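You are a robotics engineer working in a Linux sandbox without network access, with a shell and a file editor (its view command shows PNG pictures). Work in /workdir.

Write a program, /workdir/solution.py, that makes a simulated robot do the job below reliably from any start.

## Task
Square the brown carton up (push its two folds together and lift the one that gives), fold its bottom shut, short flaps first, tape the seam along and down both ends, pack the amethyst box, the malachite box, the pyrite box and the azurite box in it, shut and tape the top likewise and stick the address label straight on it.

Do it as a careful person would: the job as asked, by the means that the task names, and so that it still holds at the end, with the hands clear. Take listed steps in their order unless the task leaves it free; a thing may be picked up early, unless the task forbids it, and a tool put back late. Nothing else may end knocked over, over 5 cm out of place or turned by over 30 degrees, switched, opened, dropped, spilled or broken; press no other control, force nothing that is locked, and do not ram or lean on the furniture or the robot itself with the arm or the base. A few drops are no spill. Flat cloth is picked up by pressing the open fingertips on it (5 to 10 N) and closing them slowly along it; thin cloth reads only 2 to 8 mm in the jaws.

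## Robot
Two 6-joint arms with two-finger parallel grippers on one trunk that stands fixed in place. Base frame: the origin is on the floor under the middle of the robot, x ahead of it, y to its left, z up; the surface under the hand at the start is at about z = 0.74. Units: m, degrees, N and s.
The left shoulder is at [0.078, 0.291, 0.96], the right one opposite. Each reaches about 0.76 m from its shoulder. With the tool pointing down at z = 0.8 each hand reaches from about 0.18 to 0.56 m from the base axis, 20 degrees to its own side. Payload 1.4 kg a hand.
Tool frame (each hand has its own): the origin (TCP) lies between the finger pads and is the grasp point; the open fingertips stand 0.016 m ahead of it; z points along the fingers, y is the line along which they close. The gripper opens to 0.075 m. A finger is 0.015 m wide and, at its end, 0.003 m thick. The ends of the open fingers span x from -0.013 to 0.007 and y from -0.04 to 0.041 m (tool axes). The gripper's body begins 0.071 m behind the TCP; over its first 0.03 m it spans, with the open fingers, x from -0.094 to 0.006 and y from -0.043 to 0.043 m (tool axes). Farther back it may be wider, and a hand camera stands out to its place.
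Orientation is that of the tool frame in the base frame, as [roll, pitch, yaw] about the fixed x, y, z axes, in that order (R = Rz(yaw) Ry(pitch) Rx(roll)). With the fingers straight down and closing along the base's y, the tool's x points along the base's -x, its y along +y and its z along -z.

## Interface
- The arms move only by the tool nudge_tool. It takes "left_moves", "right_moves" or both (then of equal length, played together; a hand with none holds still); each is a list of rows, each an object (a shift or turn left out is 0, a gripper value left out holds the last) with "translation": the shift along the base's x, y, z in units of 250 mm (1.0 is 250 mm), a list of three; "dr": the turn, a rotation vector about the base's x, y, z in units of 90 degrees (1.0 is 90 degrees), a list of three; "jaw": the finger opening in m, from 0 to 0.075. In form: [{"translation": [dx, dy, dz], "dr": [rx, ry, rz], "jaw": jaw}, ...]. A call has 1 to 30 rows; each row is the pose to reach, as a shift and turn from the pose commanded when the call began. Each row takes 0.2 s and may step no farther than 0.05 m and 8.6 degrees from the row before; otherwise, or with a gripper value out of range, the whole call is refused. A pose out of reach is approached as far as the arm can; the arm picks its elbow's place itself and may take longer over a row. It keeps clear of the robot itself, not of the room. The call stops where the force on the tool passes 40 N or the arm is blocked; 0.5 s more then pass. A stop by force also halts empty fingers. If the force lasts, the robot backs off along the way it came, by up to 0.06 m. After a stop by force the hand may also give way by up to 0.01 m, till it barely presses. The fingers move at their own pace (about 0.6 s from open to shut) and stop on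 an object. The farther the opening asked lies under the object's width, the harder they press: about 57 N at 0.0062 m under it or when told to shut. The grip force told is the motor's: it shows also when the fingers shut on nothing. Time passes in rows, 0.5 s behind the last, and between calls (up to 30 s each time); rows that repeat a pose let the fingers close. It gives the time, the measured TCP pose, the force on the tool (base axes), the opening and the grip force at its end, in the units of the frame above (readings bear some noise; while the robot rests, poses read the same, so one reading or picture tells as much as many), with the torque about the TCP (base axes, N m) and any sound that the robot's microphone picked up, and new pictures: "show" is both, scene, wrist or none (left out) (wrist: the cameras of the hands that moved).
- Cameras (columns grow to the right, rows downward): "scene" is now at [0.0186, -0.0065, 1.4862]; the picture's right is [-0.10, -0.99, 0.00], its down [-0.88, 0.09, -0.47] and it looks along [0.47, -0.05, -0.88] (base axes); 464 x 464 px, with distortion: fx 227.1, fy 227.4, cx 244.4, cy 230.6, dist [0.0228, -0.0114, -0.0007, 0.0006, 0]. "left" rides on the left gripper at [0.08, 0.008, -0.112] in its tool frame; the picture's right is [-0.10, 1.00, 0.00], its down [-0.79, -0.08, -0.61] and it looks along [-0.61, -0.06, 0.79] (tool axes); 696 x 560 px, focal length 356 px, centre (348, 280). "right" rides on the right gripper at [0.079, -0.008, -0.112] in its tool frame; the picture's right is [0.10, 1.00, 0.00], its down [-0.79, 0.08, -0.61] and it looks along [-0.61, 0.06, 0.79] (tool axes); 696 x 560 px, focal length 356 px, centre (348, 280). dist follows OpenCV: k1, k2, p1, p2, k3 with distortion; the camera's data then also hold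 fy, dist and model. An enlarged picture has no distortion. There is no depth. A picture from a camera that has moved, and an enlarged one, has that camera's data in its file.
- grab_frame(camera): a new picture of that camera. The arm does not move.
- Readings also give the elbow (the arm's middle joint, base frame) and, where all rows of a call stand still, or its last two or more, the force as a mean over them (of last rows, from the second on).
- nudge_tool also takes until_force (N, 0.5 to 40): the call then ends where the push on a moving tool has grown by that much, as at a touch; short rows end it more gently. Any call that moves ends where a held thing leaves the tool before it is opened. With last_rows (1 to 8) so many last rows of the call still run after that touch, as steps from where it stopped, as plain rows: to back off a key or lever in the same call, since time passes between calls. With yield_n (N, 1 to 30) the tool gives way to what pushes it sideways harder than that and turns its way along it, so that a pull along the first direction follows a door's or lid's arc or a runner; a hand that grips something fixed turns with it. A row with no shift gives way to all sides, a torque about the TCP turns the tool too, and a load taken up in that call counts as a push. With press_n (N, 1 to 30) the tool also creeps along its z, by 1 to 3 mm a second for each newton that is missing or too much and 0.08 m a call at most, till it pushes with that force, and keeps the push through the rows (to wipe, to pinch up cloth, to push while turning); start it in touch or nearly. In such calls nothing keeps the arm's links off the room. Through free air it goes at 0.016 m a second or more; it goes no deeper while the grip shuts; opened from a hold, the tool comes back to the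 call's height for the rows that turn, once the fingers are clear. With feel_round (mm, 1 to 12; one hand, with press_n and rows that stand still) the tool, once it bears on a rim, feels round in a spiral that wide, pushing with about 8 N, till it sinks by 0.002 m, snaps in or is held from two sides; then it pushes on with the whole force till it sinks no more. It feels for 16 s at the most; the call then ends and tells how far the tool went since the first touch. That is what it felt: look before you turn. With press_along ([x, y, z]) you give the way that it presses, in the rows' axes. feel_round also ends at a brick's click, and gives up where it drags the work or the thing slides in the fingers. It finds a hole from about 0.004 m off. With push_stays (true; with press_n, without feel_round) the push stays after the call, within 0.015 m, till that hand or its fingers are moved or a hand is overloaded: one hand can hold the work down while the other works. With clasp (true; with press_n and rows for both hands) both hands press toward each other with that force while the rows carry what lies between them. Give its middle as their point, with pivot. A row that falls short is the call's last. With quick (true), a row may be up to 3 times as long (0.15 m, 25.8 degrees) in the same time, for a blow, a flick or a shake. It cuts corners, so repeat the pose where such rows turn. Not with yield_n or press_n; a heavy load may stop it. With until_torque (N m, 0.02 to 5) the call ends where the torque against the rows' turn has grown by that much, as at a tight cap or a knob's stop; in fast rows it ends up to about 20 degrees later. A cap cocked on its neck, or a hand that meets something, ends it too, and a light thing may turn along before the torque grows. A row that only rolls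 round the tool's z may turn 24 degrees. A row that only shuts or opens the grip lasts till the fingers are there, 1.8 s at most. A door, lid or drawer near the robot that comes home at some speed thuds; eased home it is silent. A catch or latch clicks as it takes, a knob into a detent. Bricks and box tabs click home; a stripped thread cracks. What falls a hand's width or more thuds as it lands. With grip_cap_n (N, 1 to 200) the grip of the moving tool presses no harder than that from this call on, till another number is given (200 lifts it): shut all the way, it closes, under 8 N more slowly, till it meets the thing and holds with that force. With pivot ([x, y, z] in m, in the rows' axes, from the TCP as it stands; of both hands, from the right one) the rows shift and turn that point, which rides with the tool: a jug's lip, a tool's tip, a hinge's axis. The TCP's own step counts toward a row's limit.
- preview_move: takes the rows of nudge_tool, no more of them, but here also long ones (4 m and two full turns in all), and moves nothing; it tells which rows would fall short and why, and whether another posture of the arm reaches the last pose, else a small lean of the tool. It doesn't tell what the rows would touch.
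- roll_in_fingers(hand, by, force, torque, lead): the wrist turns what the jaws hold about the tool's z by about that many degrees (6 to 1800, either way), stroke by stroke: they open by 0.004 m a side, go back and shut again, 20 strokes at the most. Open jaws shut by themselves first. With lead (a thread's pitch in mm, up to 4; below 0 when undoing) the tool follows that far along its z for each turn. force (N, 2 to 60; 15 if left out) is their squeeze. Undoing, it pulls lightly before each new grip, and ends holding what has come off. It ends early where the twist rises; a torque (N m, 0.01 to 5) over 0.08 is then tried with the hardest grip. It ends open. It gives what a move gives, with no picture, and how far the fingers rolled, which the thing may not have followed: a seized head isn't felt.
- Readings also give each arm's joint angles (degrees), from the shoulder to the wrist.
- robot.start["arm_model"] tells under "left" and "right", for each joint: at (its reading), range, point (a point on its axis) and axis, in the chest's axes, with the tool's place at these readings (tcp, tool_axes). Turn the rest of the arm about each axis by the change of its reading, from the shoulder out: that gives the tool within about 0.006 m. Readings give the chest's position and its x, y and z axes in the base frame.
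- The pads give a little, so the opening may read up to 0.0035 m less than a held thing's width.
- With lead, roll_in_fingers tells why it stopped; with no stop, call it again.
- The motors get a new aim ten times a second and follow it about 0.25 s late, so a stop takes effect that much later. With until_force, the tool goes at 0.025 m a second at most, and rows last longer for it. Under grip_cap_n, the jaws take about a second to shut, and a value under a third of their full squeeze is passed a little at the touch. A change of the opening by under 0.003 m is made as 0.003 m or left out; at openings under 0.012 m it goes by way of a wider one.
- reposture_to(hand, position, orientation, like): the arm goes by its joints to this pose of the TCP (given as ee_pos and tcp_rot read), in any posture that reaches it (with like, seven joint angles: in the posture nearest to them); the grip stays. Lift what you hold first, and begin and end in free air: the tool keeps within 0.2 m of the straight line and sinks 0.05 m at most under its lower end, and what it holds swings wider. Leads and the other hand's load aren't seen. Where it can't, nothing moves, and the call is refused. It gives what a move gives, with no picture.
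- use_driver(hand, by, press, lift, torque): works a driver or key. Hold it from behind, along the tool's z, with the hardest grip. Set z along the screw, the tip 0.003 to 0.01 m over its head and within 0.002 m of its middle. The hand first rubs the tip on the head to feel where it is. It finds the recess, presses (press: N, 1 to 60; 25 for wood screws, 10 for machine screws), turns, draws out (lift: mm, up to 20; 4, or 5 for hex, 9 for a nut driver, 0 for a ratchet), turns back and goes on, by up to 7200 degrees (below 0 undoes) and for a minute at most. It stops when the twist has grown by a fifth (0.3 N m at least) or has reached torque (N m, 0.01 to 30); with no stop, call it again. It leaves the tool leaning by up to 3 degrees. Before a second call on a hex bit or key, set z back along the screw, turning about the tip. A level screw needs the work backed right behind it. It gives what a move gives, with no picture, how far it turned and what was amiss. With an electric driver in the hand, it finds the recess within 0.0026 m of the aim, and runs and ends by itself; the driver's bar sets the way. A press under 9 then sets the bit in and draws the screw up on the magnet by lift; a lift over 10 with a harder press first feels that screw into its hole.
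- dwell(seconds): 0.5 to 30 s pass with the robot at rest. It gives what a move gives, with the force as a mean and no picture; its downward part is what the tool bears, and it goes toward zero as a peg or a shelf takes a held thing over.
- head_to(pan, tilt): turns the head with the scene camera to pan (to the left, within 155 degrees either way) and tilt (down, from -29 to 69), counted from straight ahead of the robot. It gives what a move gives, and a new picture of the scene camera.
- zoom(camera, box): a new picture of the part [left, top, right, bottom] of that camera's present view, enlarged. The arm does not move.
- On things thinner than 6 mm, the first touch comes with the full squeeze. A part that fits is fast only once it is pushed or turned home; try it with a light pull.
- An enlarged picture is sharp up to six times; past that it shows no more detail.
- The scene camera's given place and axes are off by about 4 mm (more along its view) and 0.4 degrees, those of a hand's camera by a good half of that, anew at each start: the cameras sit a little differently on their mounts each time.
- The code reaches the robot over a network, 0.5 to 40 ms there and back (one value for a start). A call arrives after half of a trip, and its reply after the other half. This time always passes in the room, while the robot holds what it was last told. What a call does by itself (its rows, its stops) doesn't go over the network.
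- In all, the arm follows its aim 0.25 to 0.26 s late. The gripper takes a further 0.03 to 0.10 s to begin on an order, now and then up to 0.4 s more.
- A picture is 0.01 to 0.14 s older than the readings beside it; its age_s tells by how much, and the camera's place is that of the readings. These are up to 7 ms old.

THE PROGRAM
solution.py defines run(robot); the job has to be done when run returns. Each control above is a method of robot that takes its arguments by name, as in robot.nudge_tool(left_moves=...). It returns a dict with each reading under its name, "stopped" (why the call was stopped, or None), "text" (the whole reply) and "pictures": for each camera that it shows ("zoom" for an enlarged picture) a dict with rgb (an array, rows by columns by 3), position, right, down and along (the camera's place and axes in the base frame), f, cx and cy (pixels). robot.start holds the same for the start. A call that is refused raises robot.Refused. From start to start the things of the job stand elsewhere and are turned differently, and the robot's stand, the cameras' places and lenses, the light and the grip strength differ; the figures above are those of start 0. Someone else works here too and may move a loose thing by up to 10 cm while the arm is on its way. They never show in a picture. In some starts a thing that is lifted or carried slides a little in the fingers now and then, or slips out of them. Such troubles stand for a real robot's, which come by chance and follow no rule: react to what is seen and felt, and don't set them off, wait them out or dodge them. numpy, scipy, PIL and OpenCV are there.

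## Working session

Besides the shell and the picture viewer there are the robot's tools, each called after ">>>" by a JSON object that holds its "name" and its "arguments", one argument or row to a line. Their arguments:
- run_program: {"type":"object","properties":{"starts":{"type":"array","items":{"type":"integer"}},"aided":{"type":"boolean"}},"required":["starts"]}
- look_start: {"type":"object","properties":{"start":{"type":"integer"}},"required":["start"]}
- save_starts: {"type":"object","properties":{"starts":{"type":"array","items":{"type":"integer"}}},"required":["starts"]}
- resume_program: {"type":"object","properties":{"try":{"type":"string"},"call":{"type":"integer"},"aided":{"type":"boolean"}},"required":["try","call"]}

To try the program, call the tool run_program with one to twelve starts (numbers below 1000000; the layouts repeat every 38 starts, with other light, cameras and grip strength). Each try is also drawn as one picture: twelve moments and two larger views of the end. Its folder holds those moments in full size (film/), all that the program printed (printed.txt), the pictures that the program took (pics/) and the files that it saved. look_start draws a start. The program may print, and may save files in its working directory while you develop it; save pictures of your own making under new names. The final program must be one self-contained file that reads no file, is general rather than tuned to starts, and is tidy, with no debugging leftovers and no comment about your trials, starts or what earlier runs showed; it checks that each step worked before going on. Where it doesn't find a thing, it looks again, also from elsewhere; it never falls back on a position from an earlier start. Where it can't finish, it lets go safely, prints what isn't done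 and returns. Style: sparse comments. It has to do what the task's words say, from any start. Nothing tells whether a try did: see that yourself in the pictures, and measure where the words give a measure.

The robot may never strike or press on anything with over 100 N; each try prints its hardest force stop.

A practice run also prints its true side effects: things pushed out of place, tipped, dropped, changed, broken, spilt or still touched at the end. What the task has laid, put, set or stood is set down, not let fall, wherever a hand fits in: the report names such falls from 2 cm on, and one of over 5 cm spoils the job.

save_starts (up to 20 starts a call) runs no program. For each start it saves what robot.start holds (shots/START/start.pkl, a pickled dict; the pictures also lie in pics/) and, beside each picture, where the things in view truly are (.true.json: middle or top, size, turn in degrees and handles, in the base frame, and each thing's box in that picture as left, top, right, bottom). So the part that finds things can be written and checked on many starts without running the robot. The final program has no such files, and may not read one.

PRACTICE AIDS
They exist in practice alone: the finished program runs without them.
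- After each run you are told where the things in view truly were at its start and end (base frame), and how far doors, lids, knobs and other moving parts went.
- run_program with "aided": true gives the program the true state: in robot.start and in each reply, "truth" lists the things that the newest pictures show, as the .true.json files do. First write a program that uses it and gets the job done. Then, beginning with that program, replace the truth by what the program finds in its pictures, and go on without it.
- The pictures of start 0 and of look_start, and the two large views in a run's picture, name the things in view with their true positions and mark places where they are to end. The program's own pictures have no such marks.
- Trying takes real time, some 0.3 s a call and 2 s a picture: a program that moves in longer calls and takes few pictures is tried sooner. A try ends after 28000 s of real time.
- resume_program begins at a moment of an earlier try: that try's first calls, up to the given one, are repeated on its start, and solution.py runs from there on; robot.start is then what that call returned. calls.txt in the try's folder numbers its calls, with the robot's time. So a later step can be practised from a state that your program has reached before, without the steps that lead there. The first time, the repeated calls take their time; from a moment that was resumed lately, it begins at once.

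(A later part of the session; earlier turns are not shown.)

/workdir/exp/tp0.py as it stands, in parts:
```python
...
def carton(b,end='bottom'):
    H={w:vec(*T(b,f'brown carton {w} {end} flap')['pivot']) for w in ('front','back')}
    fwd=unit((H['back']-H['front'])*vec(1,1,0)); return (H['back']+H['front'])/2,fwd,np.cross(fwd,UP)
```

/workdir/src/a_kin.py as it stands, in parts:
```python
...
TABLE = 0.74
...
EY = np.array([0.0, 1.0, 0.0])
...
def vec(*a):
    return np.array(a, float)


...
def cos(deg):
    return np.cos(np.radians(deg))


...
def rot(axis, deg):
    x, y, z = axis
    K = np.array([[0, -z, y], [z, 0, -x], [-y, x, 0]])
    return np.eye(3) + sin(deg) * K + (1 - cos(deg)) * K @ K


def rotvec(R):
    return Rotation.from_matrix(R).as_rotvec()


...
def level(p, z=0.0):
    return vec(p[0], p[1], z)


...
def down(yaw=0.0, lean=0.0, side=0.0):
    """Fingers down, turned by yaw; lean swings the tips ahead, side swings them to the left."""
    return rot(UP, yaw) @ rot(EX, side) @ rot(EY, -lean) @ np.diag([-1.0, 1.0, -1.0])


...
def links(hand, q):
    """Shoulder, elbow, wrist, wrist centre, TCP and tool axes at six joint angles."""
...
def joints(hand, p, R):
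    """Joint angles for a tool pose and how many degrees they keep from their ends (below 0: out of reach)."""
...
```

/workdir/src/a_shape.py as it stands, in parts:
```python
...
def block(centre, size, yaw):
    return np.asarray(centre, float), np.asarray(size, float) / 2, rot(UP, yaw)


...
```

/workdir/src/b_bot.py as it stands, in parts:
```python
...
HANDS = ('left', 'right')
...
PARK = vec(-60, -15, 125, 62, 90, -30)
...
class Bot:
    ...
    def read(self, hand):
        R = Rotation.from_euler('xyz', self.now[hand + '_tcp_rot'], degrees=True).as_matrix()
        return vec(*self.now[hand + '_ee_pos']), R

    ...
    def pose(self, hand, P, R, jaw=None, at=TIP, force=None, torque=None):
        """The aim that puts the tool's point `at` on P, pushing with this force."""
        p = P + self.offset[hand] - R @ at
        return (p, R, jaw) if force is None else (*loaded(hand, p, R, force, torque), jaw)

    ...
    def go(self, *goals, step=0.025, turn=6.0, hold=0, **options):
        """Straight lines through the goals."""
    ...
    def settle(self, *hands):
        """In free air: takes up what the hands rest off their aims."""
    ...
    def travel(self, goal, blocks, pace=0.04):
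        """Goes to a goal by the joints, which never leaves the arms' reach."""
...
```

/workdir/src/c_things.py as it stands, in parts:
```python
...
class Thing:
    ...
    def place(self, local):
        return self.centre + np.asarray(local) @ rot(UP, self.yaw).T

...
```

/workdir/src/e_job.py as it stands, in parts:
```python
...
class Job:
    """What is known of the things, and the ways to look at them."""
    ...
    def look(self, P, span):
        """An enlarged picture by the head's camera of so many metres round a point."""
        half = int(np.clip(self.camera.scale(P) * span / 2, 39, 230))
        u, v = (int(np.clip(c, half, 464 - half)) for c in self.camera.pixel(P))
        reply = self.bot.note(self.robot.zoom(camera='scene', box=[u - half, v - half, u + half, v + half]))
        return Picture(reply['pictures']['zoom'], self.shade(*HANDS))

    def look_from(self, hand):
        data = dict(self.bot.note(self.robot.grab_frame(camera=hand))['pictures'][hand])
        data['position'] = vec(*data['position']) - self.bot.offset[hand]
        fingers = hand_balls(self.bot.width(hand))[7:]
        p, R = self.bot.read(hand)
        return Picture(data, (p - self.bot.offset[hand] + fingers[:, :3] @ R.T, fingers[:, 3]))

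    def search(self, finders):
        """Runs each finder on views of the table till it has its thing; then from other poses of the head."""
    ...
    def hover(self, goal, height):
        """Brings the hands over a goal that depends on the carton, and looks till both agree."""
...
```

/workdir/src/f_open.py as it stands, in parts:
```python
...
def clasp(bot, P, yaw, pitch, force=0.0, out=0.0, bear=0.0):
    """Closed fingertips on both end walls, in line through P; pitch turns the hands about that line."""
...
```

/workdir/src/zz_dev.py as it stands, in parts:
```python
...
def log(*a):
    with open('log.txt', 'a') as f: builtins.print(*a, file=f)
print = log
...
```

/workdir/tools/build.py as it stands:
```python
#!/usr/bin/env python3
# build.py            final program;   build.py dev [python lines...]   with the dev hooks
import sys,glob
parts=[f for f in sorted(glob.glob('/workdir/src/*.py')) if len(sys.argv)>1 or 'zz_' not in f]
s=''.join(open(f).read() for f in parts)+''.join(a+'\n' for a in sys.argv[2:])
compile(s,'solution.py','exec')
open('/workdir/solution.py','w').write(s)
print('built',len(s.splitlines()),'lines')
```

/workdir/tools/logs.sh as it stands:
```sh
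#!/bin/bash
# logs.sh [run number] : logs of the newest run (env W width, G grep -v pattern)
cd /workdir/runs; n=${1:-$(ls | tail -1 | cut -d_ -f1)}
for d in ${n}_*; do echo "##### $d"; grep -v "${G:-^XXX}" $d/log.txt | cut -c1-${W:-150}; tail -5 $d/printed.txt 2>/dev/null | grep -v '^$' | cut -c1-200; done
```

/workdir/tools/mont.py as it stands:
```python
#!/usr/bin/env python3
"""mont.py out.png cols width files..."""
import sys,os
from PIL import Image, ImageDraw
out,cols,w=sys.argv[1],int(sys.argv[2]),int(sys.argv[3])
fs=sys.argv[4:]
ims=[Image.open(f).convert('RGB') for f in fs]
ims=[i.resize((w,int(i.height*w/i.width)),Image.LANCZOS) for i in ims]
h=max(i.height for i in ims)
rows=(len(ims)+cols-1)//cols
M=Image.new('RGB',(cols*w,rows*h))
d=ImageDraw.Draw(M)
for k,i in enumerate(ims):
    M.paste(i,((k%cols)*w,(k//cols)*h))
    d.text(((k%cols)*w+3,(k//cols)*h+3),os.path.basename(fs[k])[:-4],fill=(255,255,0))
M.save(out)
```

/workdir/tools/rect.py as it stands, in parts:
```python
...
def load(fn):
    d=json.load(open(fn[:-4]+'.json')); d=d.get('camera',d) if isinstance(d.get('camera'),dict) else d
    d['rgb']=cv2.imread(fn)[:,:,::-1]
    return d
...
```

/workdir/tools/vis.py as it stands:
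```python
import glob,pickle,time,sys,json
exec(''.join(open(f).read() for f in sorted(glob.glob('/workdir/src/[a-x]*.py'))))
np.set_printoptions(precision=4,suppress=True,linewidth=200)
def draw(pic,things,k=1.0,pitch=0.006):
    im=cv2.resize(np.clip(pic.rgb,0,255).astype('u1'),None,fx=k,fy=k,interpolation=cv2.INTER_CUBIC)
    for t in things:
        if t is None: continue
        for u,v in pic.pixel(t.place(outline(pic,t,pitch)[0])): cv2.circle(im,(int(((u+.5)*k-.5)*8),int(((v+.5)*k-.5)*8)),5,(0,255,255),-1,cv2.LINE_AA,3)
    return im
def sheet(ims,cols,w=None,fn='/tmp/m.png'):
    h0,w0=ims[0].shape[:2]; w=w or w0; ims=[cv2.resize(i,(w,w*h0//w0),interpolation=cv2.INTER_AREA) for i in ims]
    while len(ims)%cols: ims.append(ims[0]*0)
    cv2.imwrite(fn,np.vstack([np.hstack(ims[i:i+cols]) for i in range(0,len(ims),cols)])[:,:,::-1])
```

```bash
cd /workdir; cat tools/show.sh; cat exp/st2.py; grep -h "W " runs/03[4-9]_start4/log.txt | cut -c1-110 | awk 'NR%6==1' | head -30
cat > /tmp/x.py <<'E'
def snaps(job, *hands):
    for h in hands: job.look_from(h)
def stand_up(job):
    bot, sign = job.bot, -1 if job.carton.turned else 1
    first, last = (-35, -5)[::sign]
    point=(-0.033 * sign, -0.0715 * cos(job.carton.shear) * sign, 0.8135)
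    def goal(**how): return clasp(job.bot, job.carton.place(point), job.carton.yaw, first, **how)
    job.hover(lambda: goal(out=0.025), 0.04)
    bot.go(goal(out=0.02)); bot.settle(*HANDS)
    bot.go(goal(out=0.008)); snaps(job,*HANDS); job.look(level(job.carton.centre,0.83),0.42)
    bot.go(goal(out=0.0),step=0.008)
    for f in (1.5,3,4.5): bot.go(goal(force=f),step=0.008)
    snaps(job,*HANDS); job.look(level(job.carton.centre,0.83),0.42)
    P=job.carton.place(point); yaw=job.carton.yaw
    for z in (0.01,0.03,0.06): bot.go(clasp(bot, P + vec(0, 0, z), yaw, first, 4.5, bear=0.35),step=0.012)
STEPS=(survey,square_up,stand_up)
E
python3 tools/build.py dev "$(cat /tmp/x.py)"
```

```text
#!/bin/bash
# show.sh [cols] [width] [first] [count]: log + montage of zooms of the newest run
d=${RUN:-$(/workdir/tools/last.sh)}; cd $d; echo $d; [ -z "$NOLOG" ] && cat log.txt 2>/dev/null | tail -${TAIL:-200}; cat printed.txt | tail -20
f=($(ls pics/*zoom.png 2>/dev/null)); f=("${f[@]:${3:-0}:${4:-24}}")
[ ${#f[@]} -gt 0 ] && /workdir/tools/mont.py /tmp/m.png ${1:-4} ${2:-400} "${f[@]}"

def run(robot):
    b=Bot(robot); restore(b,'023_start4')
    C=(0.39,0.02,0.9)
    R0=frame(heading(-20),UP); R1=rot(UP,90)@rot(EY,90)@R0
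    b.move(left=[(vec(0.33,0.0,1.03),rot(UP,30)@rot(EY,60)@R0),(vec(0.33,0.12,1.02),rot(UP,60)@rot(EY,90)@R0),(vec(0.40,0.09,1.01),R1)]); st(b,'hang',['left']); flaps(b)
    f=TF(b,'back bottom flap'); 
    p=b.aim['left'][0]-UP*(f['pivot'][2]-0.910)
    b.move(left=[(p,R1)],step=0.01); snap(b,C,70,'stand'); flaps(b)
    f=TF(b,'back bottom flap'); H=vec(*f['pivot']); a=unit(vec(*f['axis'])*vec(1,1,0)); a*=np.sign(a[0]); v=np.cross(a,UP)
    BL=H-a*0.105
    def pt(th,fold,r,s=0.085):
        d=v*np.sin(np.radians(th))-a*np.cos(np.radians(th)); n=np.cross(UP,d); n*=np.sign(n@a)
        return BL+d*s+r*(UP*np.cos(np.radians(fold))+n*np.sin(np.radians(fold)))
    R=rot(EY,-35)@rot(EX,25)@down(0)
    b.swing(right=tp(pt(48,0,0.02)+vec(-0.04,-0.03,0.05),R,0))
    b.move(right=[tp(pt(48,0,0.02)+vec(-0.03,-0.02,0),R)]); st(b,'pre')
    for th,fo,r in ((50,0,0.02),(70,10,0.02),(90,20,0.02),(95,30,0.03),(92,50,0.04),(90,70,0.04),(90,90,0.04),(90,110,0.04),(90,130,0.04)):
        b.move(right=[tp(pt(th,fo,r),R)],step=0.01); st(b,f'{th} {fo}',['right'])
        if fo in(30,90,130): snap(b,C,70)
    b.move(right=[tp(pt(90,130,0.04)+UP*0.12,R)],step=0.02); snap(b,C,70,'off')
      C[0.423, -0.157, 0.742] y-89 t0 W 89/89/91 B(l/r/f/b) -0/-0/0/0 T(l/r/f/b) 1/-0/?/?
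      C[0.348, -0.162, 0.859] y-84 t90 W 84/84/96 B(l/r/f/b) 20/41/0/-2 T(l/r/f/b) 1/-0/?/?
      C[0.348, -0.191, 0.859] y-85 t90 W 87/87/93 B(l/r/f/b) 6/122/0/-1 T(l/r/f/b) 1/-0/1/0
25 4  l in 18 up 60 F(-6,1) r in 15 up 54 F(-5,2) C[0.347, -0.163, 0.859] y-84 t90 W 84/84/96 B(l/r/f/b) 22/21
135 4  l in 36 up -30 F(5,2) r in 37 up -29 F(1,2) C[0.347, -0.164, 0.859] y-84 t90 W 87/87/93 B(l/r/f/b) 135/
90 0  l in 48 up 8 F(2,1) r in 45 up 4 F(-1,0) C[0.346, -0.165, 0.859] y-85 t90 W 87/87/93 B(l/r/f/b) 94/95/-2
130 0  l in 43 up -20 F(-4,0) r in 42 up -26 F(0,0) C[0.346, -0.165, 0.859] y-85 t90 W 87/87/93 B(l/r/f/b) 124
130 3  l in 32 up -22 F(-2,1) r in 33 up -24 F(1,2) C[0.346, -0.165, 0.859] y-85 t90 W 87/87/93 B(l/r/f/b) 136
      C[0.346, -0.165, 0.859] y-84 t90 W 87/87/93 B(l/r/f/b) 98/98/-2/-2 T(l/r/f/b) 1/-0/?/?
      C[0.363, -0.169, 0.859] y-69 t90 W 90/90/90 B(l/r/f/b) 91/89/2/38 T(l/r/f/b) ?/-0/-5/?
40 C[0.367, -0.169, 0.859] y-70 t90 W 87/87/93 B(l/r/f/b) 91/89/2/32 T(l/r/f/b) 1/?/-0/-0
[up] roller [ 610. -366.  916.] F [-2.  2. -5.] ([0.48, -0.444, 0.912], 53.0, 1) C[0.346, -0.161, 0.859] y-67 
24 l f5.0 lag1 [-2.  2. -2.] r f5.0 lag5 [ 7. -3. -3.] C[0.34, -0.163, 0.859] y-93 t90 W 92/92/88 B(l/r/f/b) 9
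72 l f6.6 lag0 [-5. -6. -2.] r f7.2 lag-6 [-2. -1. -6.] C[0.337, -0.162, 0.859] y-93 t90 W 92/92/88 B(l/r/f/b)
50 C[0.342, -0.161, 0.859] y-92 t90 W 90/90/90 B(l/r/f/b) 91/89/54/50 T(l/r/f/b) ?/?/1/1
[ready] roller [ 430. -333.  867.] F [ 3. -2. -2.] ([0.428, -0.398, 0.996], 84.0, 91) C[0.295, -0.136, 0.859] 
0.004 15 [-6. 11.  6.] C[0.344, -0.162, 0.859] y-92 t90 W 90/90/90 B(l/r/f/b) 91/90/90/90 T(l/r/f/b) ?/?/1/?
      C[0.344, -0.162, 0.859] y-92 t90 W 90/90/90 B(l/r/f/b) 91/90/90/90 T(l/r/f/b) ?/?/1/?
 0.08 0.0155 -10 (-2, -8) -> roller [59.  4. 18.] F [ 0. -2.  4.] left [-7. 10.  6.] C[0.344, -0.162, 0.859] y
built 1289 lines
```

>>> {"name": "resume_program", "arguments": {
  "try": "051_start7",
  "call": 31,
  "aided": true
}}

```text
start 7: the program ran to its end; ended at 72 s after 19 calls; force stops 0; side effects: swap carton right is still touched; swap carton left is still touched; picture: runs/052_start7/film.png
truly, at the start (base frame, m): amethyst box middle [0.317, 0.057, 0.757], turned 73.0 degrees; brown carton inside top [0.517, -0.192, 0.813], turned 103.0 degrees; malachite box middle [0.416, 0.266, 0.757], turned 102.0 degrees; pyrite box middle [0.625, -0.034, 0.757], turned -27.0 degrees; azurite box middle [0.45, 0.116, 0.757], turned 156.0 degrees; address label middle [0.581, 0.079, 0.815], turned -86.0 degrees; brown carton back top flap middle [0.362, -0.085, 0.751], turned to 0.0 degrees (shut 90.0, open 0.0); brown carton back wall middle [0.444, -0.066, 0.751], turned to 178.0 degrees (shut 90.0, open 0.0); brown carton front top flap middle [0.394, -0.221, 0.742], turned to 0.0 degrees (shut 90.0, open 0.0); brown carton right wall middle [0.435, -0.031, 0.744], turned to 2.0 degrees (shut 90.0, open 0.0); brown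 carton left top flap middle [0.406, -0.254, 0.748], turned to 0.0 degrees (shut 90.0, open 0.0); brown carton left wall middle [0.484, -0.236, 0.748], turned to 2.0 degrees (shut 90.0, open 0.0); brown carton back bottom flap middle [0.525, -0.046, 0.751], turned to 0.0 degrees (shut 90.0, open 0.0); brown carton right bottom flap middle [0.513, -0.013, 0.744], turned to -0.0 degrees (shut 90.0, open 0.0); brown carton front bottom flap middle [0.558, -0.182, 0.742], turned to 0.0 degrees (shut 90.0, open 0.0); brown carton left bottom flap middle [0.562, -0.217, 0.748], turned to 0.0 degrees (shut 90.0, open 0.0)
truly, at the end (base frame, m): brown carton middle [0.389, -0.164, 0.767], turned 87.0 degrees; amethyst box middle [0.317, 0.057, 0.757], turned 73.0 degrees; malachite box middle [0.416, 0.266, 0.757], turned 102.0 degrees; pyrite box middle [0.625, -0.034, 0.757], turned -27.0 degrees; azurite box middle [0.45, 0.116, 0.757], turned 156.0 degrees; address label middle [0.581, 0.079, 0.815], turned -86.0 degrees; brown carton right wall middle [0.394, -0.05, 0.863], turned to 66.9 degrees (shut 90.0, open 0.0); brown carton right bottom flap middle [0.474, -0.054, 0.863], turned to 0.0 degrees (shut 90.0, open 0.0); brown carton left wall middle [0.384, -0.257, 0.813], turned to 66.9 degrees (shut 90.0, open 0.0); brown carton left bottom flap middle [0.464, -0.261, 0.813], turned to 0.0 degrees (shut 90.0, open 0.0); brown carton right top flap middle [0.314, -0.046, 0.863], turned to 0.0 degrees (shut 90.0, open 0.0); brown carton back wall middle [0.389, -0.143, 0.909], turned to 113.1 degrees (shut 90.0, open 0.0); brown carton back bottom flap middle [0.473, -0.147, 0.909], turned to 0.0 degrees (shut 90.0, open 0.0); brown carton left top flap middle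 [0.304, -0.252, 0.813], turned to 1.3 degrees (shut 90.0, open 0.0); brown carton back top flap middle [0.306, -0.139, 0.909], turned to 0.0 degrees (shut 90.0, open 0.0); brown carton front top flap middle [0.305, -0.16, 0.768], turned to 0.9 degrees (shut 90.0, open 0.0)
truly, parts that move: brown carton back top flap turns from 90 (shut) to 0 (open) degrees: 0 at the start, 0 to 0 on the way, 0 at the end; brown carton back wall turns from 90 (shut) to 0 (open) degrees: 178 at the start, 45 to 178 on the way, 113.1 at the end; brown carton front top flap turns from 90 (shut) to 0 (open) degrees: 0 at the start, 0 to 0.9 on the way, 0.9 at the end; brown carton right wall turns from 90 (shut) to 0 (open) degrees: 2 at the start, 2 to 135 on the way, 66.9 at the end; brown carton left top flap turns from 90 (shut) to 0 (open) degrees: 0 at the start, 0 to 2 on the way, 1.3 at the end; brown carton left wall turns from 90 (shut) to 0 (open) degrees: 2 at the start, 2 to 135 on the way, 66.9 at the end; brown carton back bottom flap turns from 90 (shut) to 0 (open) degrees: 0 at the start, 0 to 0 on the way, 0 at the end; brown carton right bottom flap turns from 90 (shut) to 0 (open) degrees: -0 at the start, -0 to -0 on the way, 0 at the end
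```

```bash
cd /workdir; cut -c1-190 runs/052_start7/moves.txt; ls runs/052_start7/pics | grep png; tools/mont.py /tmp/m.png 3 520 $(ls runs/052_start7/pics/*.png | tail -6)
```

```text
63 travel<travel<hover<stand_up l[427 -16 848] e[-1 3 -5] w0 r[414 -296 851] e[-3 -3 -2] w0 C[390 -147 814] y87 t0 W92 B0/0/?/0 T1/0/?/0 
63 settle<hover<stand_up l[430 -20 853] e[2 -1 0] w0 r[420 -293 853] e[3 -0 1] w0 C[390 -147 814] y87 t0 W92 B0/0/?/0 T1/0/?/0 
64 stand_up l[432 -27 817] e[3 0 4] w0 r[418 -289 816] e[4 2 3] w0 C[390 -147 814] y87 t0 W92 B0/0/0/0 T1/0/?/? 
65 settle<stand_up l[431 -28 814] e[2 -1 1] w0 r[415 -290 812] e[0 1 -0] w0 C[390 -147 814] y87 t0 W92 B0/0/0/0 T1/0/?/? 
66 stand_up l[428 -41 814] e[-0 -2 1] w0 r[415 -280 810] e[-1 -1 -3] w0 C[390 -147 814] y87 t0 W92 B0/0/0/0 T1/0/?/? 
67 stand_up l[428 -50 814] e[-0 -3 1] w0 r[414 -272 808] e[-1 -2 -4] w0 C[390 -148 814] y87 t0 W92 B0/0/?/0 T1/0/?/0 
68 stand_up l[428 -53 815] e[1 1 -2] w0 r[414 -267 810] e[-0 -2 -5] w0 C[390 -150 814] y87 t0 W92 B0/0/?/0 T1/0/?/0 
68 stand_up l[428 -54 815] e[1 6 -6] w0 r[414 -266 810] e[0 -7 -7] w0 C[390 -150 814] y87 t0 W89 B0/0/?/0 T1/0/?/0 
69 stand_up l[428 -55 814] e[2 12 -10] w0 r[414 -266 811] e[1 -12 -9] w0 C[390 -149 814] y87 t0 W83 B0/0/?/0 T1/0/?/0 
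70 stand_up l[428 -55 819] e[2 13 -17] w0 r[413 -263 821] e[0 -10 -10] w0 C[390 -148 815] W79 B0/0/?/0 T1/0/1/0 
71 stand_up l[428 -57 840] e[3 10 -16] w0 r[413 -259 842] e[-0 -6 -9] w0 C[390 -150 825] W71 B0/0/?/0 T1/0/1/0 
72 stand_up l[427 -61 873] e[1 7 -13] w0 r[411 -257 872] e[-2 -5 -8] w0 C[389 -154 838] W67 B0/0/?/0 T1/0/1/0 
040_zoom.png
044_zoom.png
048_left.png
049_right.png
050_zoom.png
056_left.png
057_right.png
058_zoom.png
```

View /tmp/m.png

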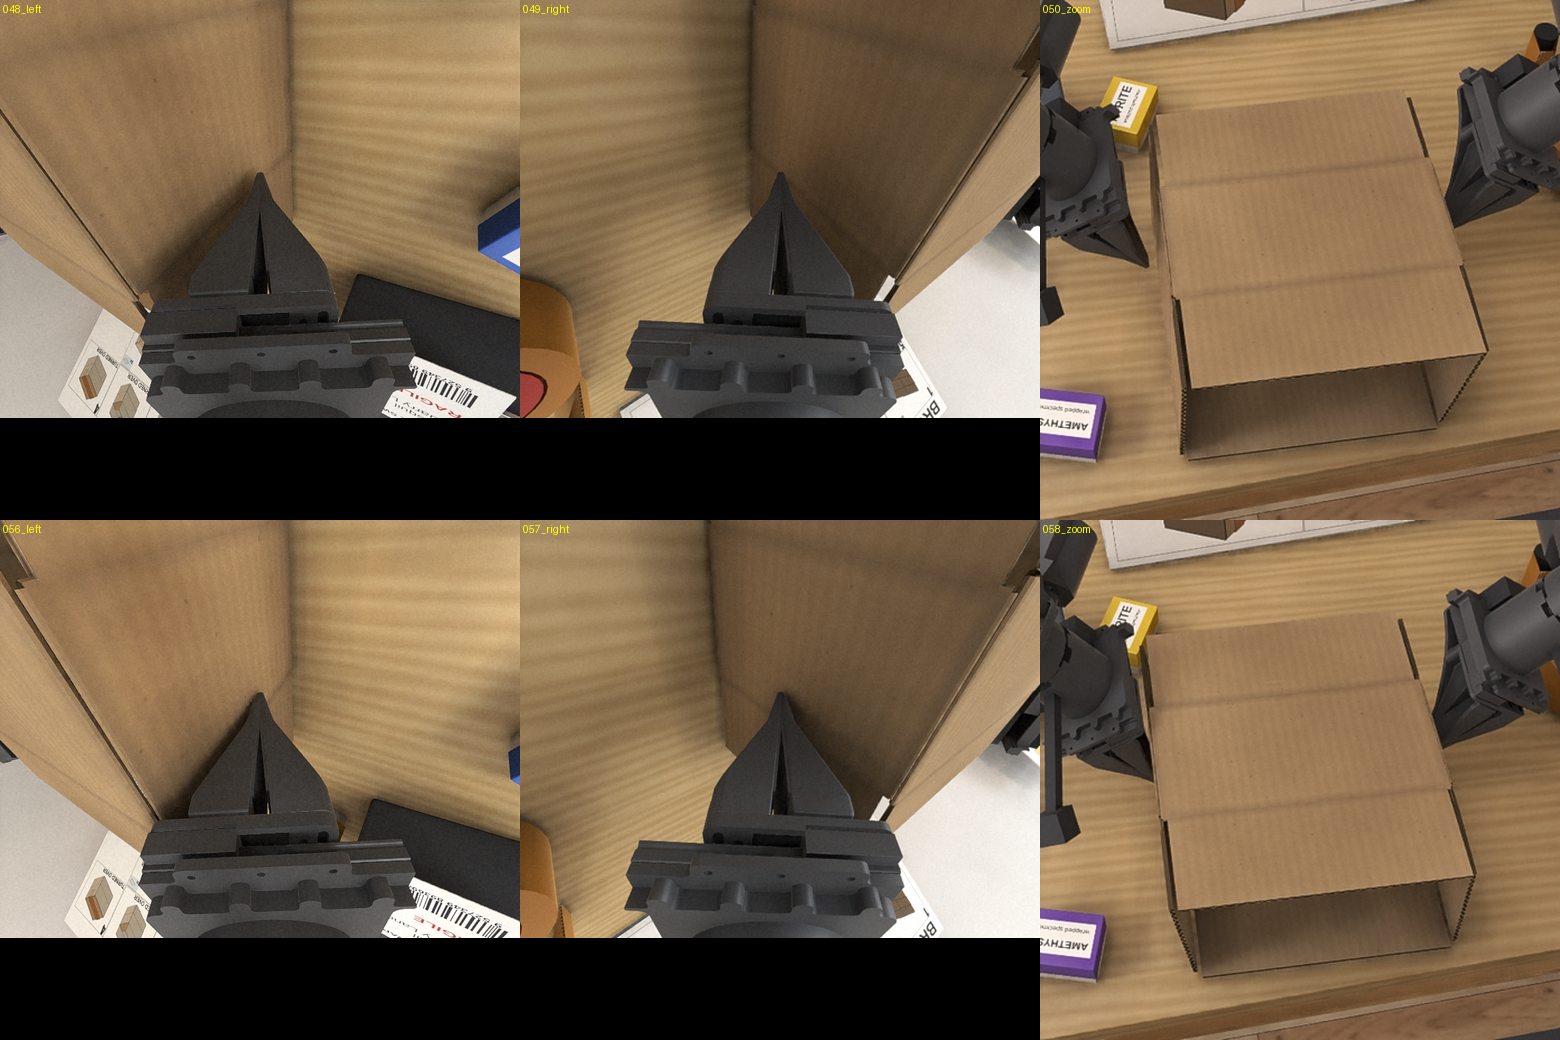

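```bash
cd /workdir; cat > /tmp/x.py <<'E'
def prev(job, h, pose):
    b=job.bot; p0,R0=b.aim[h]
    r=job.robot.preview_move(**{h+'_moves':[{'translation':((pose[0]-p0)/0.25).tolist(),'dr':(rotvec(pose[1]@R0.T)/(np.pi/2)).tolist()}]})
    return r['text']
def stand_up(job):
    bot, sign = job.bot, 1
    point=(-0.033,0,0.8135)
    def goal(**how): return clasp(job.bot, job.carton.place(point), job.carton.yaw, -35, **how)
    job.hover(lambda: goal(out=0.025), 0.04)
    g=goal(out=0.02)
    for h in HANDS: log(h, joints(h,*g[h][:2]), prev(job,h,g[h]))
    try: bot.go(g)
    except Trouble: log(bot.now['text'])
STEPS=(survey,square_up,stand_up)
E
python3 tools/build.py dev "$(cat /tmp/x.py)"
```

```text
built 1287 lines
```

>>> {"name": "resume_program", "arguments": {
  "try": "051_start0",
  "call": 31,
  "aided": true
}}

```text
start 0: the program ran to its end; ended at 63 s after 6 calls; force stops 0; side effects: none; picture: runs/053_start0/film.png
truly, at the start (base frame, m): brown carton middle [0.355, -0.125, 0.742], turned -83.0 degrees; amethyst box middle [0.255, 0.045, 0.757], turned -91.0 degrees; brown carton inside top [0.313, -0.13, 0.813], turned -83.0 degrees; malachite box middle [0.302, 0.14, 0.757], turned 43.0 degrees; pyrite box middle [0.398, 0.086, 0.757], turned -17.0 degrees; azurite box middle [0.509, 0.182, 0.757], turned -46.0 degrees; address label middle [0.527, -0.007, 0.815], turned -74.0 degrees; brown carton left bottom flap middle [0.271, -0.1, 0.748], turned to 0.0 degrees (shut 90.0, open 0.0); brown carton left wall middle [0.351, -0.09, 0.748], turned to 2.0 degrees (shut 90.0, open 0.0); brown carton front bottom flap middle [0.272, -0.135, 0.742], turned to 0.0 degrees (shut 90.0, open 0.0); brown carton left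 top flap middle [0.43, -0.079, 0.748], turned to 0.0 degrees (shut 90.0, open 0.0); brown carton front top flap middle [0.438, -0.114, 0.742], turned to 0.0 degrees (shut 90.0, open 0.0); brown carton back bottom flap middle [0.29, -0.274, 0.751], turned to 0.0 degrees (shut 90.0, open 0.0); brown carton back wall middle [0.373, -0.263, 0.751], turned to 178.0 degrees (shut 90.0, open 0.0); brown carton back top flap middle [0.457, -0.252, 0.751], turned to 0.0 degrees (shut 90.0, open 0.0); label feeder middle [0.552, 0.0, 0.777], turned -74.0 degrees
truly, at the end (base frame, m): brown carton middle [0.354, -0.146, 0.742], turned -88.0 degrees; amethyst box middle [0.255, 0.045, 0.757], turned -91.0 degrees; brown carton inside top [0.312, -0.147, 0.813], turned -88.0 degrees; malachite box middle [0.302, 0.14, 0.757], turned 43.0 degrees; pyrite box middle [0.398, 0.086, 0.757], turned -17.0 degrees; azurite box middle [0.509, 0.182, 0.757], turned -46.0 degrees; address label middle [0.527, -0.007, 0.815], turned -74.0 degrees; brown carton right bottom flap middle [0.278, -0.253, 0.814], turned to 0.0 degrees (shut 90.0, open 0.0); brown carton right wall middle [0.358, -0.25, 0.814], turned to 91.9 degrees (shut 90.0, open 0.0); brown carton left bottom flap middle [0.269, -0.04, 0.814], turned to -0.0 degrees (shut 90.0, open 0.0); brown carton left wall middle [0.349, -0.036, 0.814], turned to 91.9 degrees (shut 90.0, open 0.0); brown carton right top flap middle [0.438, -0.246, 0.814], turned to 0.0 degrees (shut 90.0, open 0.0); brown carton left top flap middle [0.429, -0.034, 0.814], turned to 1.3 degrees (shut 90.0, open 0.0); brown carton back bottom flap middle [0.27, -0.144, 0.885], turned to 0.0 degrees (shut 90.0, open 0.0); brown carton back wall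 middle [0.354, -0.141, 0.885], turned to 88.1 degrees (shut 90.0, open 0.0); brown carton front bottom flap middle [0.27, -0.149, 0.742], turned to 0.0 degrees (shut 90.0, open 0.0)
truly, parts that move: brown carton left bottom flap turns from 90 (shut) to 0 (open) degrees: 0 at the start, 0 to 0 on the way, -0 at the end; brown carton left wall turns from 90 (shut) to 0 (open) degrees: 2 at the start, 2 to 135 on the way, 91.9 at the end; brown carton front bottom flap turns from 90 (shut) to 0 (open) degrees: 0 at the start, 0 to 0 on the way, 0 at the end; brown carton left top flap turns from 90 (shut) to 0 (open) degrees: 0 at the start, 0 to 1.4 on the way, 1.3 at the end; brown carton front top flap turns from 90 (shut) to 0 (open) degrees: 0 at the start, 0 to 0 on the way, 0 at the end; brown carton back bottom flap turns from 90 (shut) to 0 (open) degrees: 0 at the start, 0 to 0 on the way, 0 at the end; brown carton back wall turns from 90 (shut) to 0 (open) degrees: 178 at the start, 45 to 178 on the way, 88.1 at the end; brown carton back top flap turns from 90 (shut) to 0 (open) degrees: 0 at the start, 0 to 0 on the way, 0 at the end
```

```bash
cd /workdir; W=700 tools/logs.sh | head -50
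```

```text
##### 053_start0
resumed /workdir/runs/051_start0/ck_02.pkl
== 2 stand_up t=56.4
  62 see see_carton<hover<stand_up [360 -141] y2 sc0.47 err[1 2] C[354 -144 814] y-88 t0 W92 B-0/0/0/0 T1/0/?/?
left (array([ 46.151,  15.91 , 142.994, -26.739,  88.424,  37.896]), np.float64(32.005592188096756)) left hand would fall short: row 1 (row 1: the arm would meet the robot's body; short by 0.018 m and 0.0 degrees; no clear posture reaches the last pose from here; it does with the tool turned by [-12.0, -1.0, -9.0] degrees about the base axes)
right (array([-19.971,   7.023, 147.127,   7.994,  44.827, -26.249]), np.float64(27.87326855479759)) every row is in reach
t: 62.6
left_ee_pos: [0.3073, -0.0006, 0.8386]
left_tcp_rot: [-145.0, 34.9, -177.8]
left_force: [0.4, 0.7, 0.9]
left_wrist_torque: [-0.01, 0.02, -0.03]
left_width: 0.0
left_grasp_force: 41.3
left_joint angles: [45.7, 11.4, 0.0, 142.4, -21.5, 87.9, 37.5]
left_elbow: [0.11, 0.2479, 1.219]
left hand out of reach, approached as far as the arm can: row 2 (row 2: the arm would meet the robot's body; short by 0.019 m and 0.0 degrees)
right_ee_pos: [0.3215, -0.2823, 0.8209]
right_tcp_rot: [144.6, 35.3, -177.8]
right_force: [0.5, -0.5, 0.9]
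right_wrist_torque: [0.03, 0.05, -0.03]
right_width: 0.0
right_grasp_force: 43.0
right_joint angles: [-19.8, 7.3, 0.0, 147.0, 7.4, 44.5, -25.9]
right_elbow: [0.1098, -0.318, 1.2219]
left joints allow a turn about the tool's z of: [160.0, -80.0]
right joints allow a turn about the tool's z of: [160.0, -90.0]
chest position: [-0.0002, -0.0001, 0.96]
chest axes: [[1.0, 0.0, 0.0], [0.0, 1.0, 0.0], [0.0, 0.0, 1.0]]
head pan, tilt: [-10.0, 58.0]
end 62.6 C[354 -144 814] y-88 t0 W92 B-0/0/0/0 T1/0/?/?
```

```bash
cd /workdir; cat > /tmp/x.py <<'E'
def run(robot):
    job=Job(robot); b=job.bot
    b.travel({h: (*links(h, PARK)[4:], None) for h in HANDS}, [block((0.55, 0, TABLE), (0.7, 1.4, 0.2), 0)])
    b.go({'left':(vec(0.4,0.2,0.95),down(0),0.0)})
    out=[]
    p0,R0=b.aim['left']
    Rs={'d0':down(0),'l20':down(0,20),'l40':down(0,40),'c-35':rot(EY,-35)@down(0,0,-35),'c-15':rot(EY,-15)@down(0,0,-35),'y-90':down(-90),'y-90l40':down(-90,40),'y45':down(45),
        'w-45':rot(EY,-45)@down(-90,55),'w-70':rot(EY,-70)@down(-90,55),'fl':down(0,12,-33),'ch':down(0,33,-33)}
    for n,R in Rs.items():
        for y in (-0.05,0.05,0.15,0.3):
            for z in (0.76,0.82,0.9,0.97):
                xs=np.arange(0.42,0.125,-0.01)
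                rows=[{'translation':((vec(x,y,z)-p0)/0.25).tolist(),'dr':(rotvec(R@R0.T)/(np.pi/2)).tolist()} for x in xs]
                try: t=robot.preview_move(left_moves=rows)['text']
                except robot.Refused as e: t='REF '+str(e)
                out.append((n,R,y,z,xs,t))
    pickle.dump(out,open('scan.pkl','wb'))
    log(out[5][5]); log(out[50][5])
E
python3 tools/build.py dev "$(cat /tmp/x.py)"
```

```text
built 1291 lines
```

>>> {"name": "run_program", "arguments": {
  "starts": [4],
  "aided": true
}}

```text
start 4: the program ran to its end; ended at 15 s after 194 calls; force stops 0; side effects: none; picture: runs/054_start4/film.png
truly, at the start (base frame, m): brown carton middle [0.43, -0.035, 0.742], turned -90.0 degrees; amethyst box middle [0.335, 0.172, 0.757], turned -85.0 degrees; brown carton inside top [0.387, -0.035, 0.813], turned -90.0 degrees; malachite box middle [0.328, 0.37, 0.757], turned -53.0 degrees; pyrite box middle [0.577, 0.111, 0.757], turned 16.0 degrees; azurite box middle [0.462, 0.319, 0.757], turned -9.0 degrees; address label middle [0.56, 0.22, 0.815], turned -90.0 degrees; brown carton left bottom flap middle [0.35, 0.0, 0.748], turned to 0.0 degrees (shut 90.0, open 0.0); brown carton front bottom flap middle [0.346, -0.035, 0.742], turned to 0.0 degrees (shut 90.0, open 0.0); brown carton left wall middle [0.429, 0.0, 0.748], turned to 2.0 degrees (shut 90.0, open 0.0); brown carton back bottom flap middle [0.346, -0.175, 0.751], turned to 0.0 degrees (shut 90.0, open 0.0); brown carton back wall middle [0.43, -0.175, 0.751], turned to 178.0 degrees (shut 90.0, open 0.0); brown carton left top flap middle [0.509, 0.0, 0.748], turned to 0.0 degrees (shut 90.0, open 0.0); brown carton front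 top flap middle [0.513, -0.035, 0.742], turned to 0.0 degrees (shut 90.0, open 0.0); label feeder middle [0.586, 0.22, 0.777], turned -90.0 degrees; brown carton back top flap middle [0.513, -0.175, 0.751], turned to 0.0 degrees (shut 90.0, open 0.0)
truly, at the end (base frame, m): brown carton middle [0.43, -0.035, 0.742], turned -90.0 degrees; amethyst box middle [0.335, 0.172, 0.757], turned -85.0 degrees; brown carton inside top [0.387, -0.035, 0.813], turned -90.0 degrees; malachite box middle [0.328, 0.37, 0.757], turned -53.0 degrees; pyrite box middle [0.577, 0.111, 0.757], turned 16.0 degrees; azurite box middle [0.462, 0.319, 0.757], turned -9.0 degrees; address label middle [0.56, 0.22, 0.815], turned -90.0 degrees; label feeder middle [0.586, 0.22, 0.777], turned -90.0 degrees; brown carton left wall middle [0.429, 0.0, 0.748], turned to 2.0 degrees (shut 90.0, open 0.0); brown carton left bottom flap middle [0.35, 0.0, 0.748], turned to 0.0 degrees (shut 90.0, open 0.0); brown carton left top flap middle [0.509, 0.0, 0.748], turned to 0.0 degrees (shut 90.0, open 0.0); brown carton front bottom flap middle [0.346, -0.035, 0.742], turned to 0.0 degrees (shut 90.0, open 0.0); brown carton front top flap middle [0.513, -0.035, 0.742], turned to 0.0 degrees (shut 90.0, open 0.0); brown carton right bottom flap middle [0.35, -0.21, 0.744], turned to -0.0 degrees (shut 90.0, open 0.0); red tape gun middle [0.464, -0.406, 0.769], turned 10.0 degrees; brown carton back bottom flap middle [0.346, -0.175, 0.751], turned to 0.0 degrees (shut 90.0, open 0.0)
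truly, parts that move: brown carton left bottom flap turns from 90 (shut) to 0 (open) degrees: 0 at the start, 0 to 0 on the way, 0 at the end; brown carton front bottom flap turns from 90 (shut) to 0 (open) degrees: 0 at the start, 0 to 0 on the way, 0 at the end; brown carton left wall turns from 90 (shut) to 0 (open) degrees: 2 at the start, 2 to 2 on the way, 2 at the end; brown carton back bottom flap turns from 90 (shut) to 0 (open) degrees: 0 at the start, 0 to 0 on the way, 0 at the end; brown carton back wall turns from 90 (shut) to 0 (open) degrees: 178 at the start, 178 to 178 on the way, 178 at the end; brown carton left top flap turns from 90 (shut) to 0 (open) degrees: 0 at the start, 0 to 0 on the way, 0 at the end; brown carton front top flap turns from 90 (shut) to 0 (open) degrees: 0 at the start, 0 to 0 on the way, 0 at the end; brown carton back top flap turns from 90 (shut) to 0 (open) degrees: 0 at the start, 0 to 0 on the way, 0 at the end
```

```bash
cd /workdir; W=900 tools/logs.sh | head
```

```text
##### 054_start4
left hand would fall short: row 27, 28, 29, 30 (row 27: the arm would meet the robot's body; short by 0.011 m and 0.0 degrees; no clear posture reaches the last pose from here)
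every row is in reach
```

```bash
cd /workdir; cat > /tmp/a.py <<'E'
exec(open('tools/vis.py').read())
import re
out=pickle.load(open('runs/054_start4/scan.pkl','rb'))
D=[];last=None
for n,R,y,z,xs,t in out:
    m=re.search(r'\(row (\d+): (.*?); short by ([\d.]+)',t)
    if n!=last: print('\n'+n,end=' '); last=n
    if z==0.76: print('|',end=' ')
    if not m: print('  --',end=' '); D.append((R,y,z,None)); continue
    k=int(m[1]); body='body' in m[2]
    x=xs[k-1]+min(float(m[3]),0.012)
    print(f"{x*1000:3.0f}{'b' if body else m[2][4]}",end=' ')
    if body and k>1: D.append((R,y,z,x,n))
print(); print(set(re.search(r'\(row \d+: (.*?); short',t)[1] for *_,t in out if '(row' in t))
for d in D:
    if d[3] is None or len(d)<5: continue
    R,y,z,x,n=d; p=vec(x,y,z); q=joints('left',p,R)[0]; L=links('left',q)
    if n in('d0','c-35','y-90l40','w-70','l40'): print(n,'cam',(p+R@vec(.08,0,-.112)).round(3),'cen',L[3].round(3),'wr',L[2].round(3),q[2:4].round())
E
python3 /tmp/a.py
```

```text
d0 | 171b 432t 432t 432t | 172b 171b   -- 432t | 171b 171b   --   -- | 207b 229b 214b 137b 
l20 | 304b 185b   -- 426t | 304b 185b   --   -- | 302b 185b   --   -- | 304b 239b 261b 177b 
l40 | 321b 322b   --   -- | 321b 322b   --   -- | 321b 322b   --   -- | 321b 322b 284b 264b 
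c-35 | 302b 306b   --   -- | 302b 306b   --   -- | 302b 306b 179b   -- | 302b 306b 172b 177t 
c-15 | 288b 182b   --   -- | 290b 181b   --   -- | 290b 217b 192b   -- | 290b 211b 175b 161t 
y-90 | 207b 432t 432t 432t | 207b 181b   -- 432t | 207b 181b   --   -- | 207b 181b 164b 142t 
y-90l40 | 205b 187b   --   -- | 205b 187b   --   -- | 205b 187b   --   -- | 236t 236t 236t 246t 
y45 | 195b 181b 432t 432t | 195b 181b   -- 429t | 195b 181b   --   -- | 195b 181b 150b 135b 
w-45 | 337b 260b   --   -- | 348b 260b   --   -- | 339t 312t 267t   -- | 430t 428t 426t 425t 
w-70 | 432t 379t   --   -- | 432t 432t 291t   -- | 432t 432t 354t 301t | 425t 424t 423t 423t 
fl | 290b 184b   --   -- | 291b 184b   --   -- | 291b 205b   --   -- | 291b 208b 215b 154t 
ch | 317b 316b 134b 134b | 318b 316b   --   -- | 318b 316b   --   -- | 318b 316b 274b 250b 
{"the arm would meet the robot's body", 'joint 4, 6 at its end (1 is at the shoulder)', 'joint 3, 4 at its end (1 is at the shoulder)', 'joint 6 at its end (1 is at the shoulder)', 'joint 4 at its end (1 is at the shoulder)', 'joint 3 at its end (1 is at the shoulder)'}
d0 cam [ 0.091 -0.05   0.872] cen [ 0.215 -0.05   0.926] wr [ 0.215 -0.05   1.   ] [104.  36.]
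d0 cam [0.092 0.05  0.872] cen [0.216 0.05  0.926] wr [0.216 0.05  1.   ] [129.  25.]
d0 cam [0.091 0.05  0.932] cen [0.215 0.05  0.986] wr [0.215 0.05  1.06 ] [125.  39.]
d0 cam [0.091 0.15  0.872] cen [0.215 0.15  0.926] wr [0.215 0.15  1.   ] [148.  17.]
d0 cam [0.091 0.15  0.932] cen [0.215 0.15  0.986] wr [0.215 0.15  1.06 ] [143.  36.]
d0 cam [0.127 0.3   0.872] cen [0.251 0.3   0.926] wr [0.251 0.3   1.   ] [154.  16.]
d0 cam [0.149 0.3   0.932] cen [0.273 0.3   0.986] wr [0.273 0.3   1.06 ] [144.  36.]
d0 cam [0.134 0.3   1.012] cen [0.258 0.3   1.066] wr [0.258 0.3   1.14 ] [135.  59.]
d0 cam [0.057 0.3   1.082] cen [0.181 0.3   1.136] wr [0.181 0.3   1.21 ] [131.  84.]
l40 cam [ 0.188 -0.05   0.794] cen [ 0.248 -0.05   0.916] wr [ 0.235 -0.026  0.984] [108.  10.]
l40 cam [ 0.189 -0.05   0.854] cen [ 0.249 -0.05   0.976] wr [ 0.236 -0.026  1.044] [105.  21.]
l40 cam [0.188 0.05  0.794] cen [0.248 0.05  0.916] wr [0.228 0.077 0.982] [133.  -8.]
l40 cam [0.189 0.05  0.854] cen [0.249 0.05  0.976] wr [0.229 0.077 1.042] [130.   7.]
l40 cam [0.188 0.15  0.794] cen [0.248 0.15  0.916] wr [0.216 0.175 0.978] [153. -25.]
l40 cam [0.189 0.15  0.854] cen [0.249 0.15  0.976] wr [0.217 0.175 1.038] [149.  -5.]
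l40 cam [0.188 0.3   0.794] cen [0.248 0.3   0.916] wr [0.2   0.3   0.972] [167. -40.]
l40 cam [0.189 0.3   0.854] cen [0.249 0.3   0.976] wr [0.201 0.3   1.032] [162. -12.]
l40 cam [0.151 0.3   0.934] cen [0.211 0.3   1.056] wr [0.163 0.3   1.112] [155.  24.]
l40 cam [0.131 0.3   1.004] cen [0.191 0.3   1.126] wr [0.143 0.3   1.182] [141.  44.]
c-35 cam [0.184 0.014 0.789] cen [0.26  0.045 0.897] wr [0.226 0.089 0.946] [136. -38.]
c-35 cam [0.188 0.014 0.849] cen [0.264 0.045 0.957] wr [0.23  0.088 1.006] [134. -24.]
c-35 cam [0.184 0.114 0.789] cen [0.26  0.145 0.897] wr [0.217 0.179 0.947] [153. -48.]
c-35 cam [0.188 0.114 0.849] cen [0.264 0.145 0.957] wr [0.221 0.178 1.007] [151. -28.]
c-35 cam [0.184 0.214 0.789] cen [0.26  0.245 0.897] wr [0.212 0.258 0.952] [163. -48.]
c-35 cam [0.188 0.214 0.849] cen [0.264 0.245 0.957] wr [0.216 0.258 1.012] [160. -23.]
c-35 cam [0.061 0.214 0.929] cen [0.137 0.245 1.037] wr [0.093 0.277 1.087] [165.  30.]
c-35 cam [0.184 0.364 0.789] cen [0.26  0.395 0.897] wr [0.243 0.387 0.968] [152.  -9.]
c-35 cam [0.188 0.364 0.849] cen [0.264 0.395 0.957] wr [0.246 0.387 1.028] [149.  11.]
c-35 cam [0.054 0.364 0.929] cen [0.13  0.395 1.037] wr [0.142 0.411 1.108] [151.  71.]
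y-90l40 cam [0.205 0.083 0.794] cen [0.205 0.023 0.916] wr [0.184 0.062 0.975] [136. -21.]
y-90l40 cam [0.187 0.083 0.854] cen [0.187 0.023 0.976] wr [0.168 0.064 1.035] [136.  -7.]
y-90l40 cam [0.205 0.183 0.794] cen [0.205 0.123 0.916] wr [0.179 0.154 0.978] [156. -25.]
y-90l40 cam [0.187 0.183 0.854] cen [0.187 0.123 0.976] wr [0.163 0.157 1.037] [154.  -6.]
y-90l40 cam [0.205 0.283 0.794] cen [0.205 0.223 0.916] wr [0.181 0.236 0.985] [167. -16.]
y-90l40 cam [0.187 0.283 0.854] cen [0.187 0.223 0.976] wr [0.162 0.238 1.044] [165.  12.]
```

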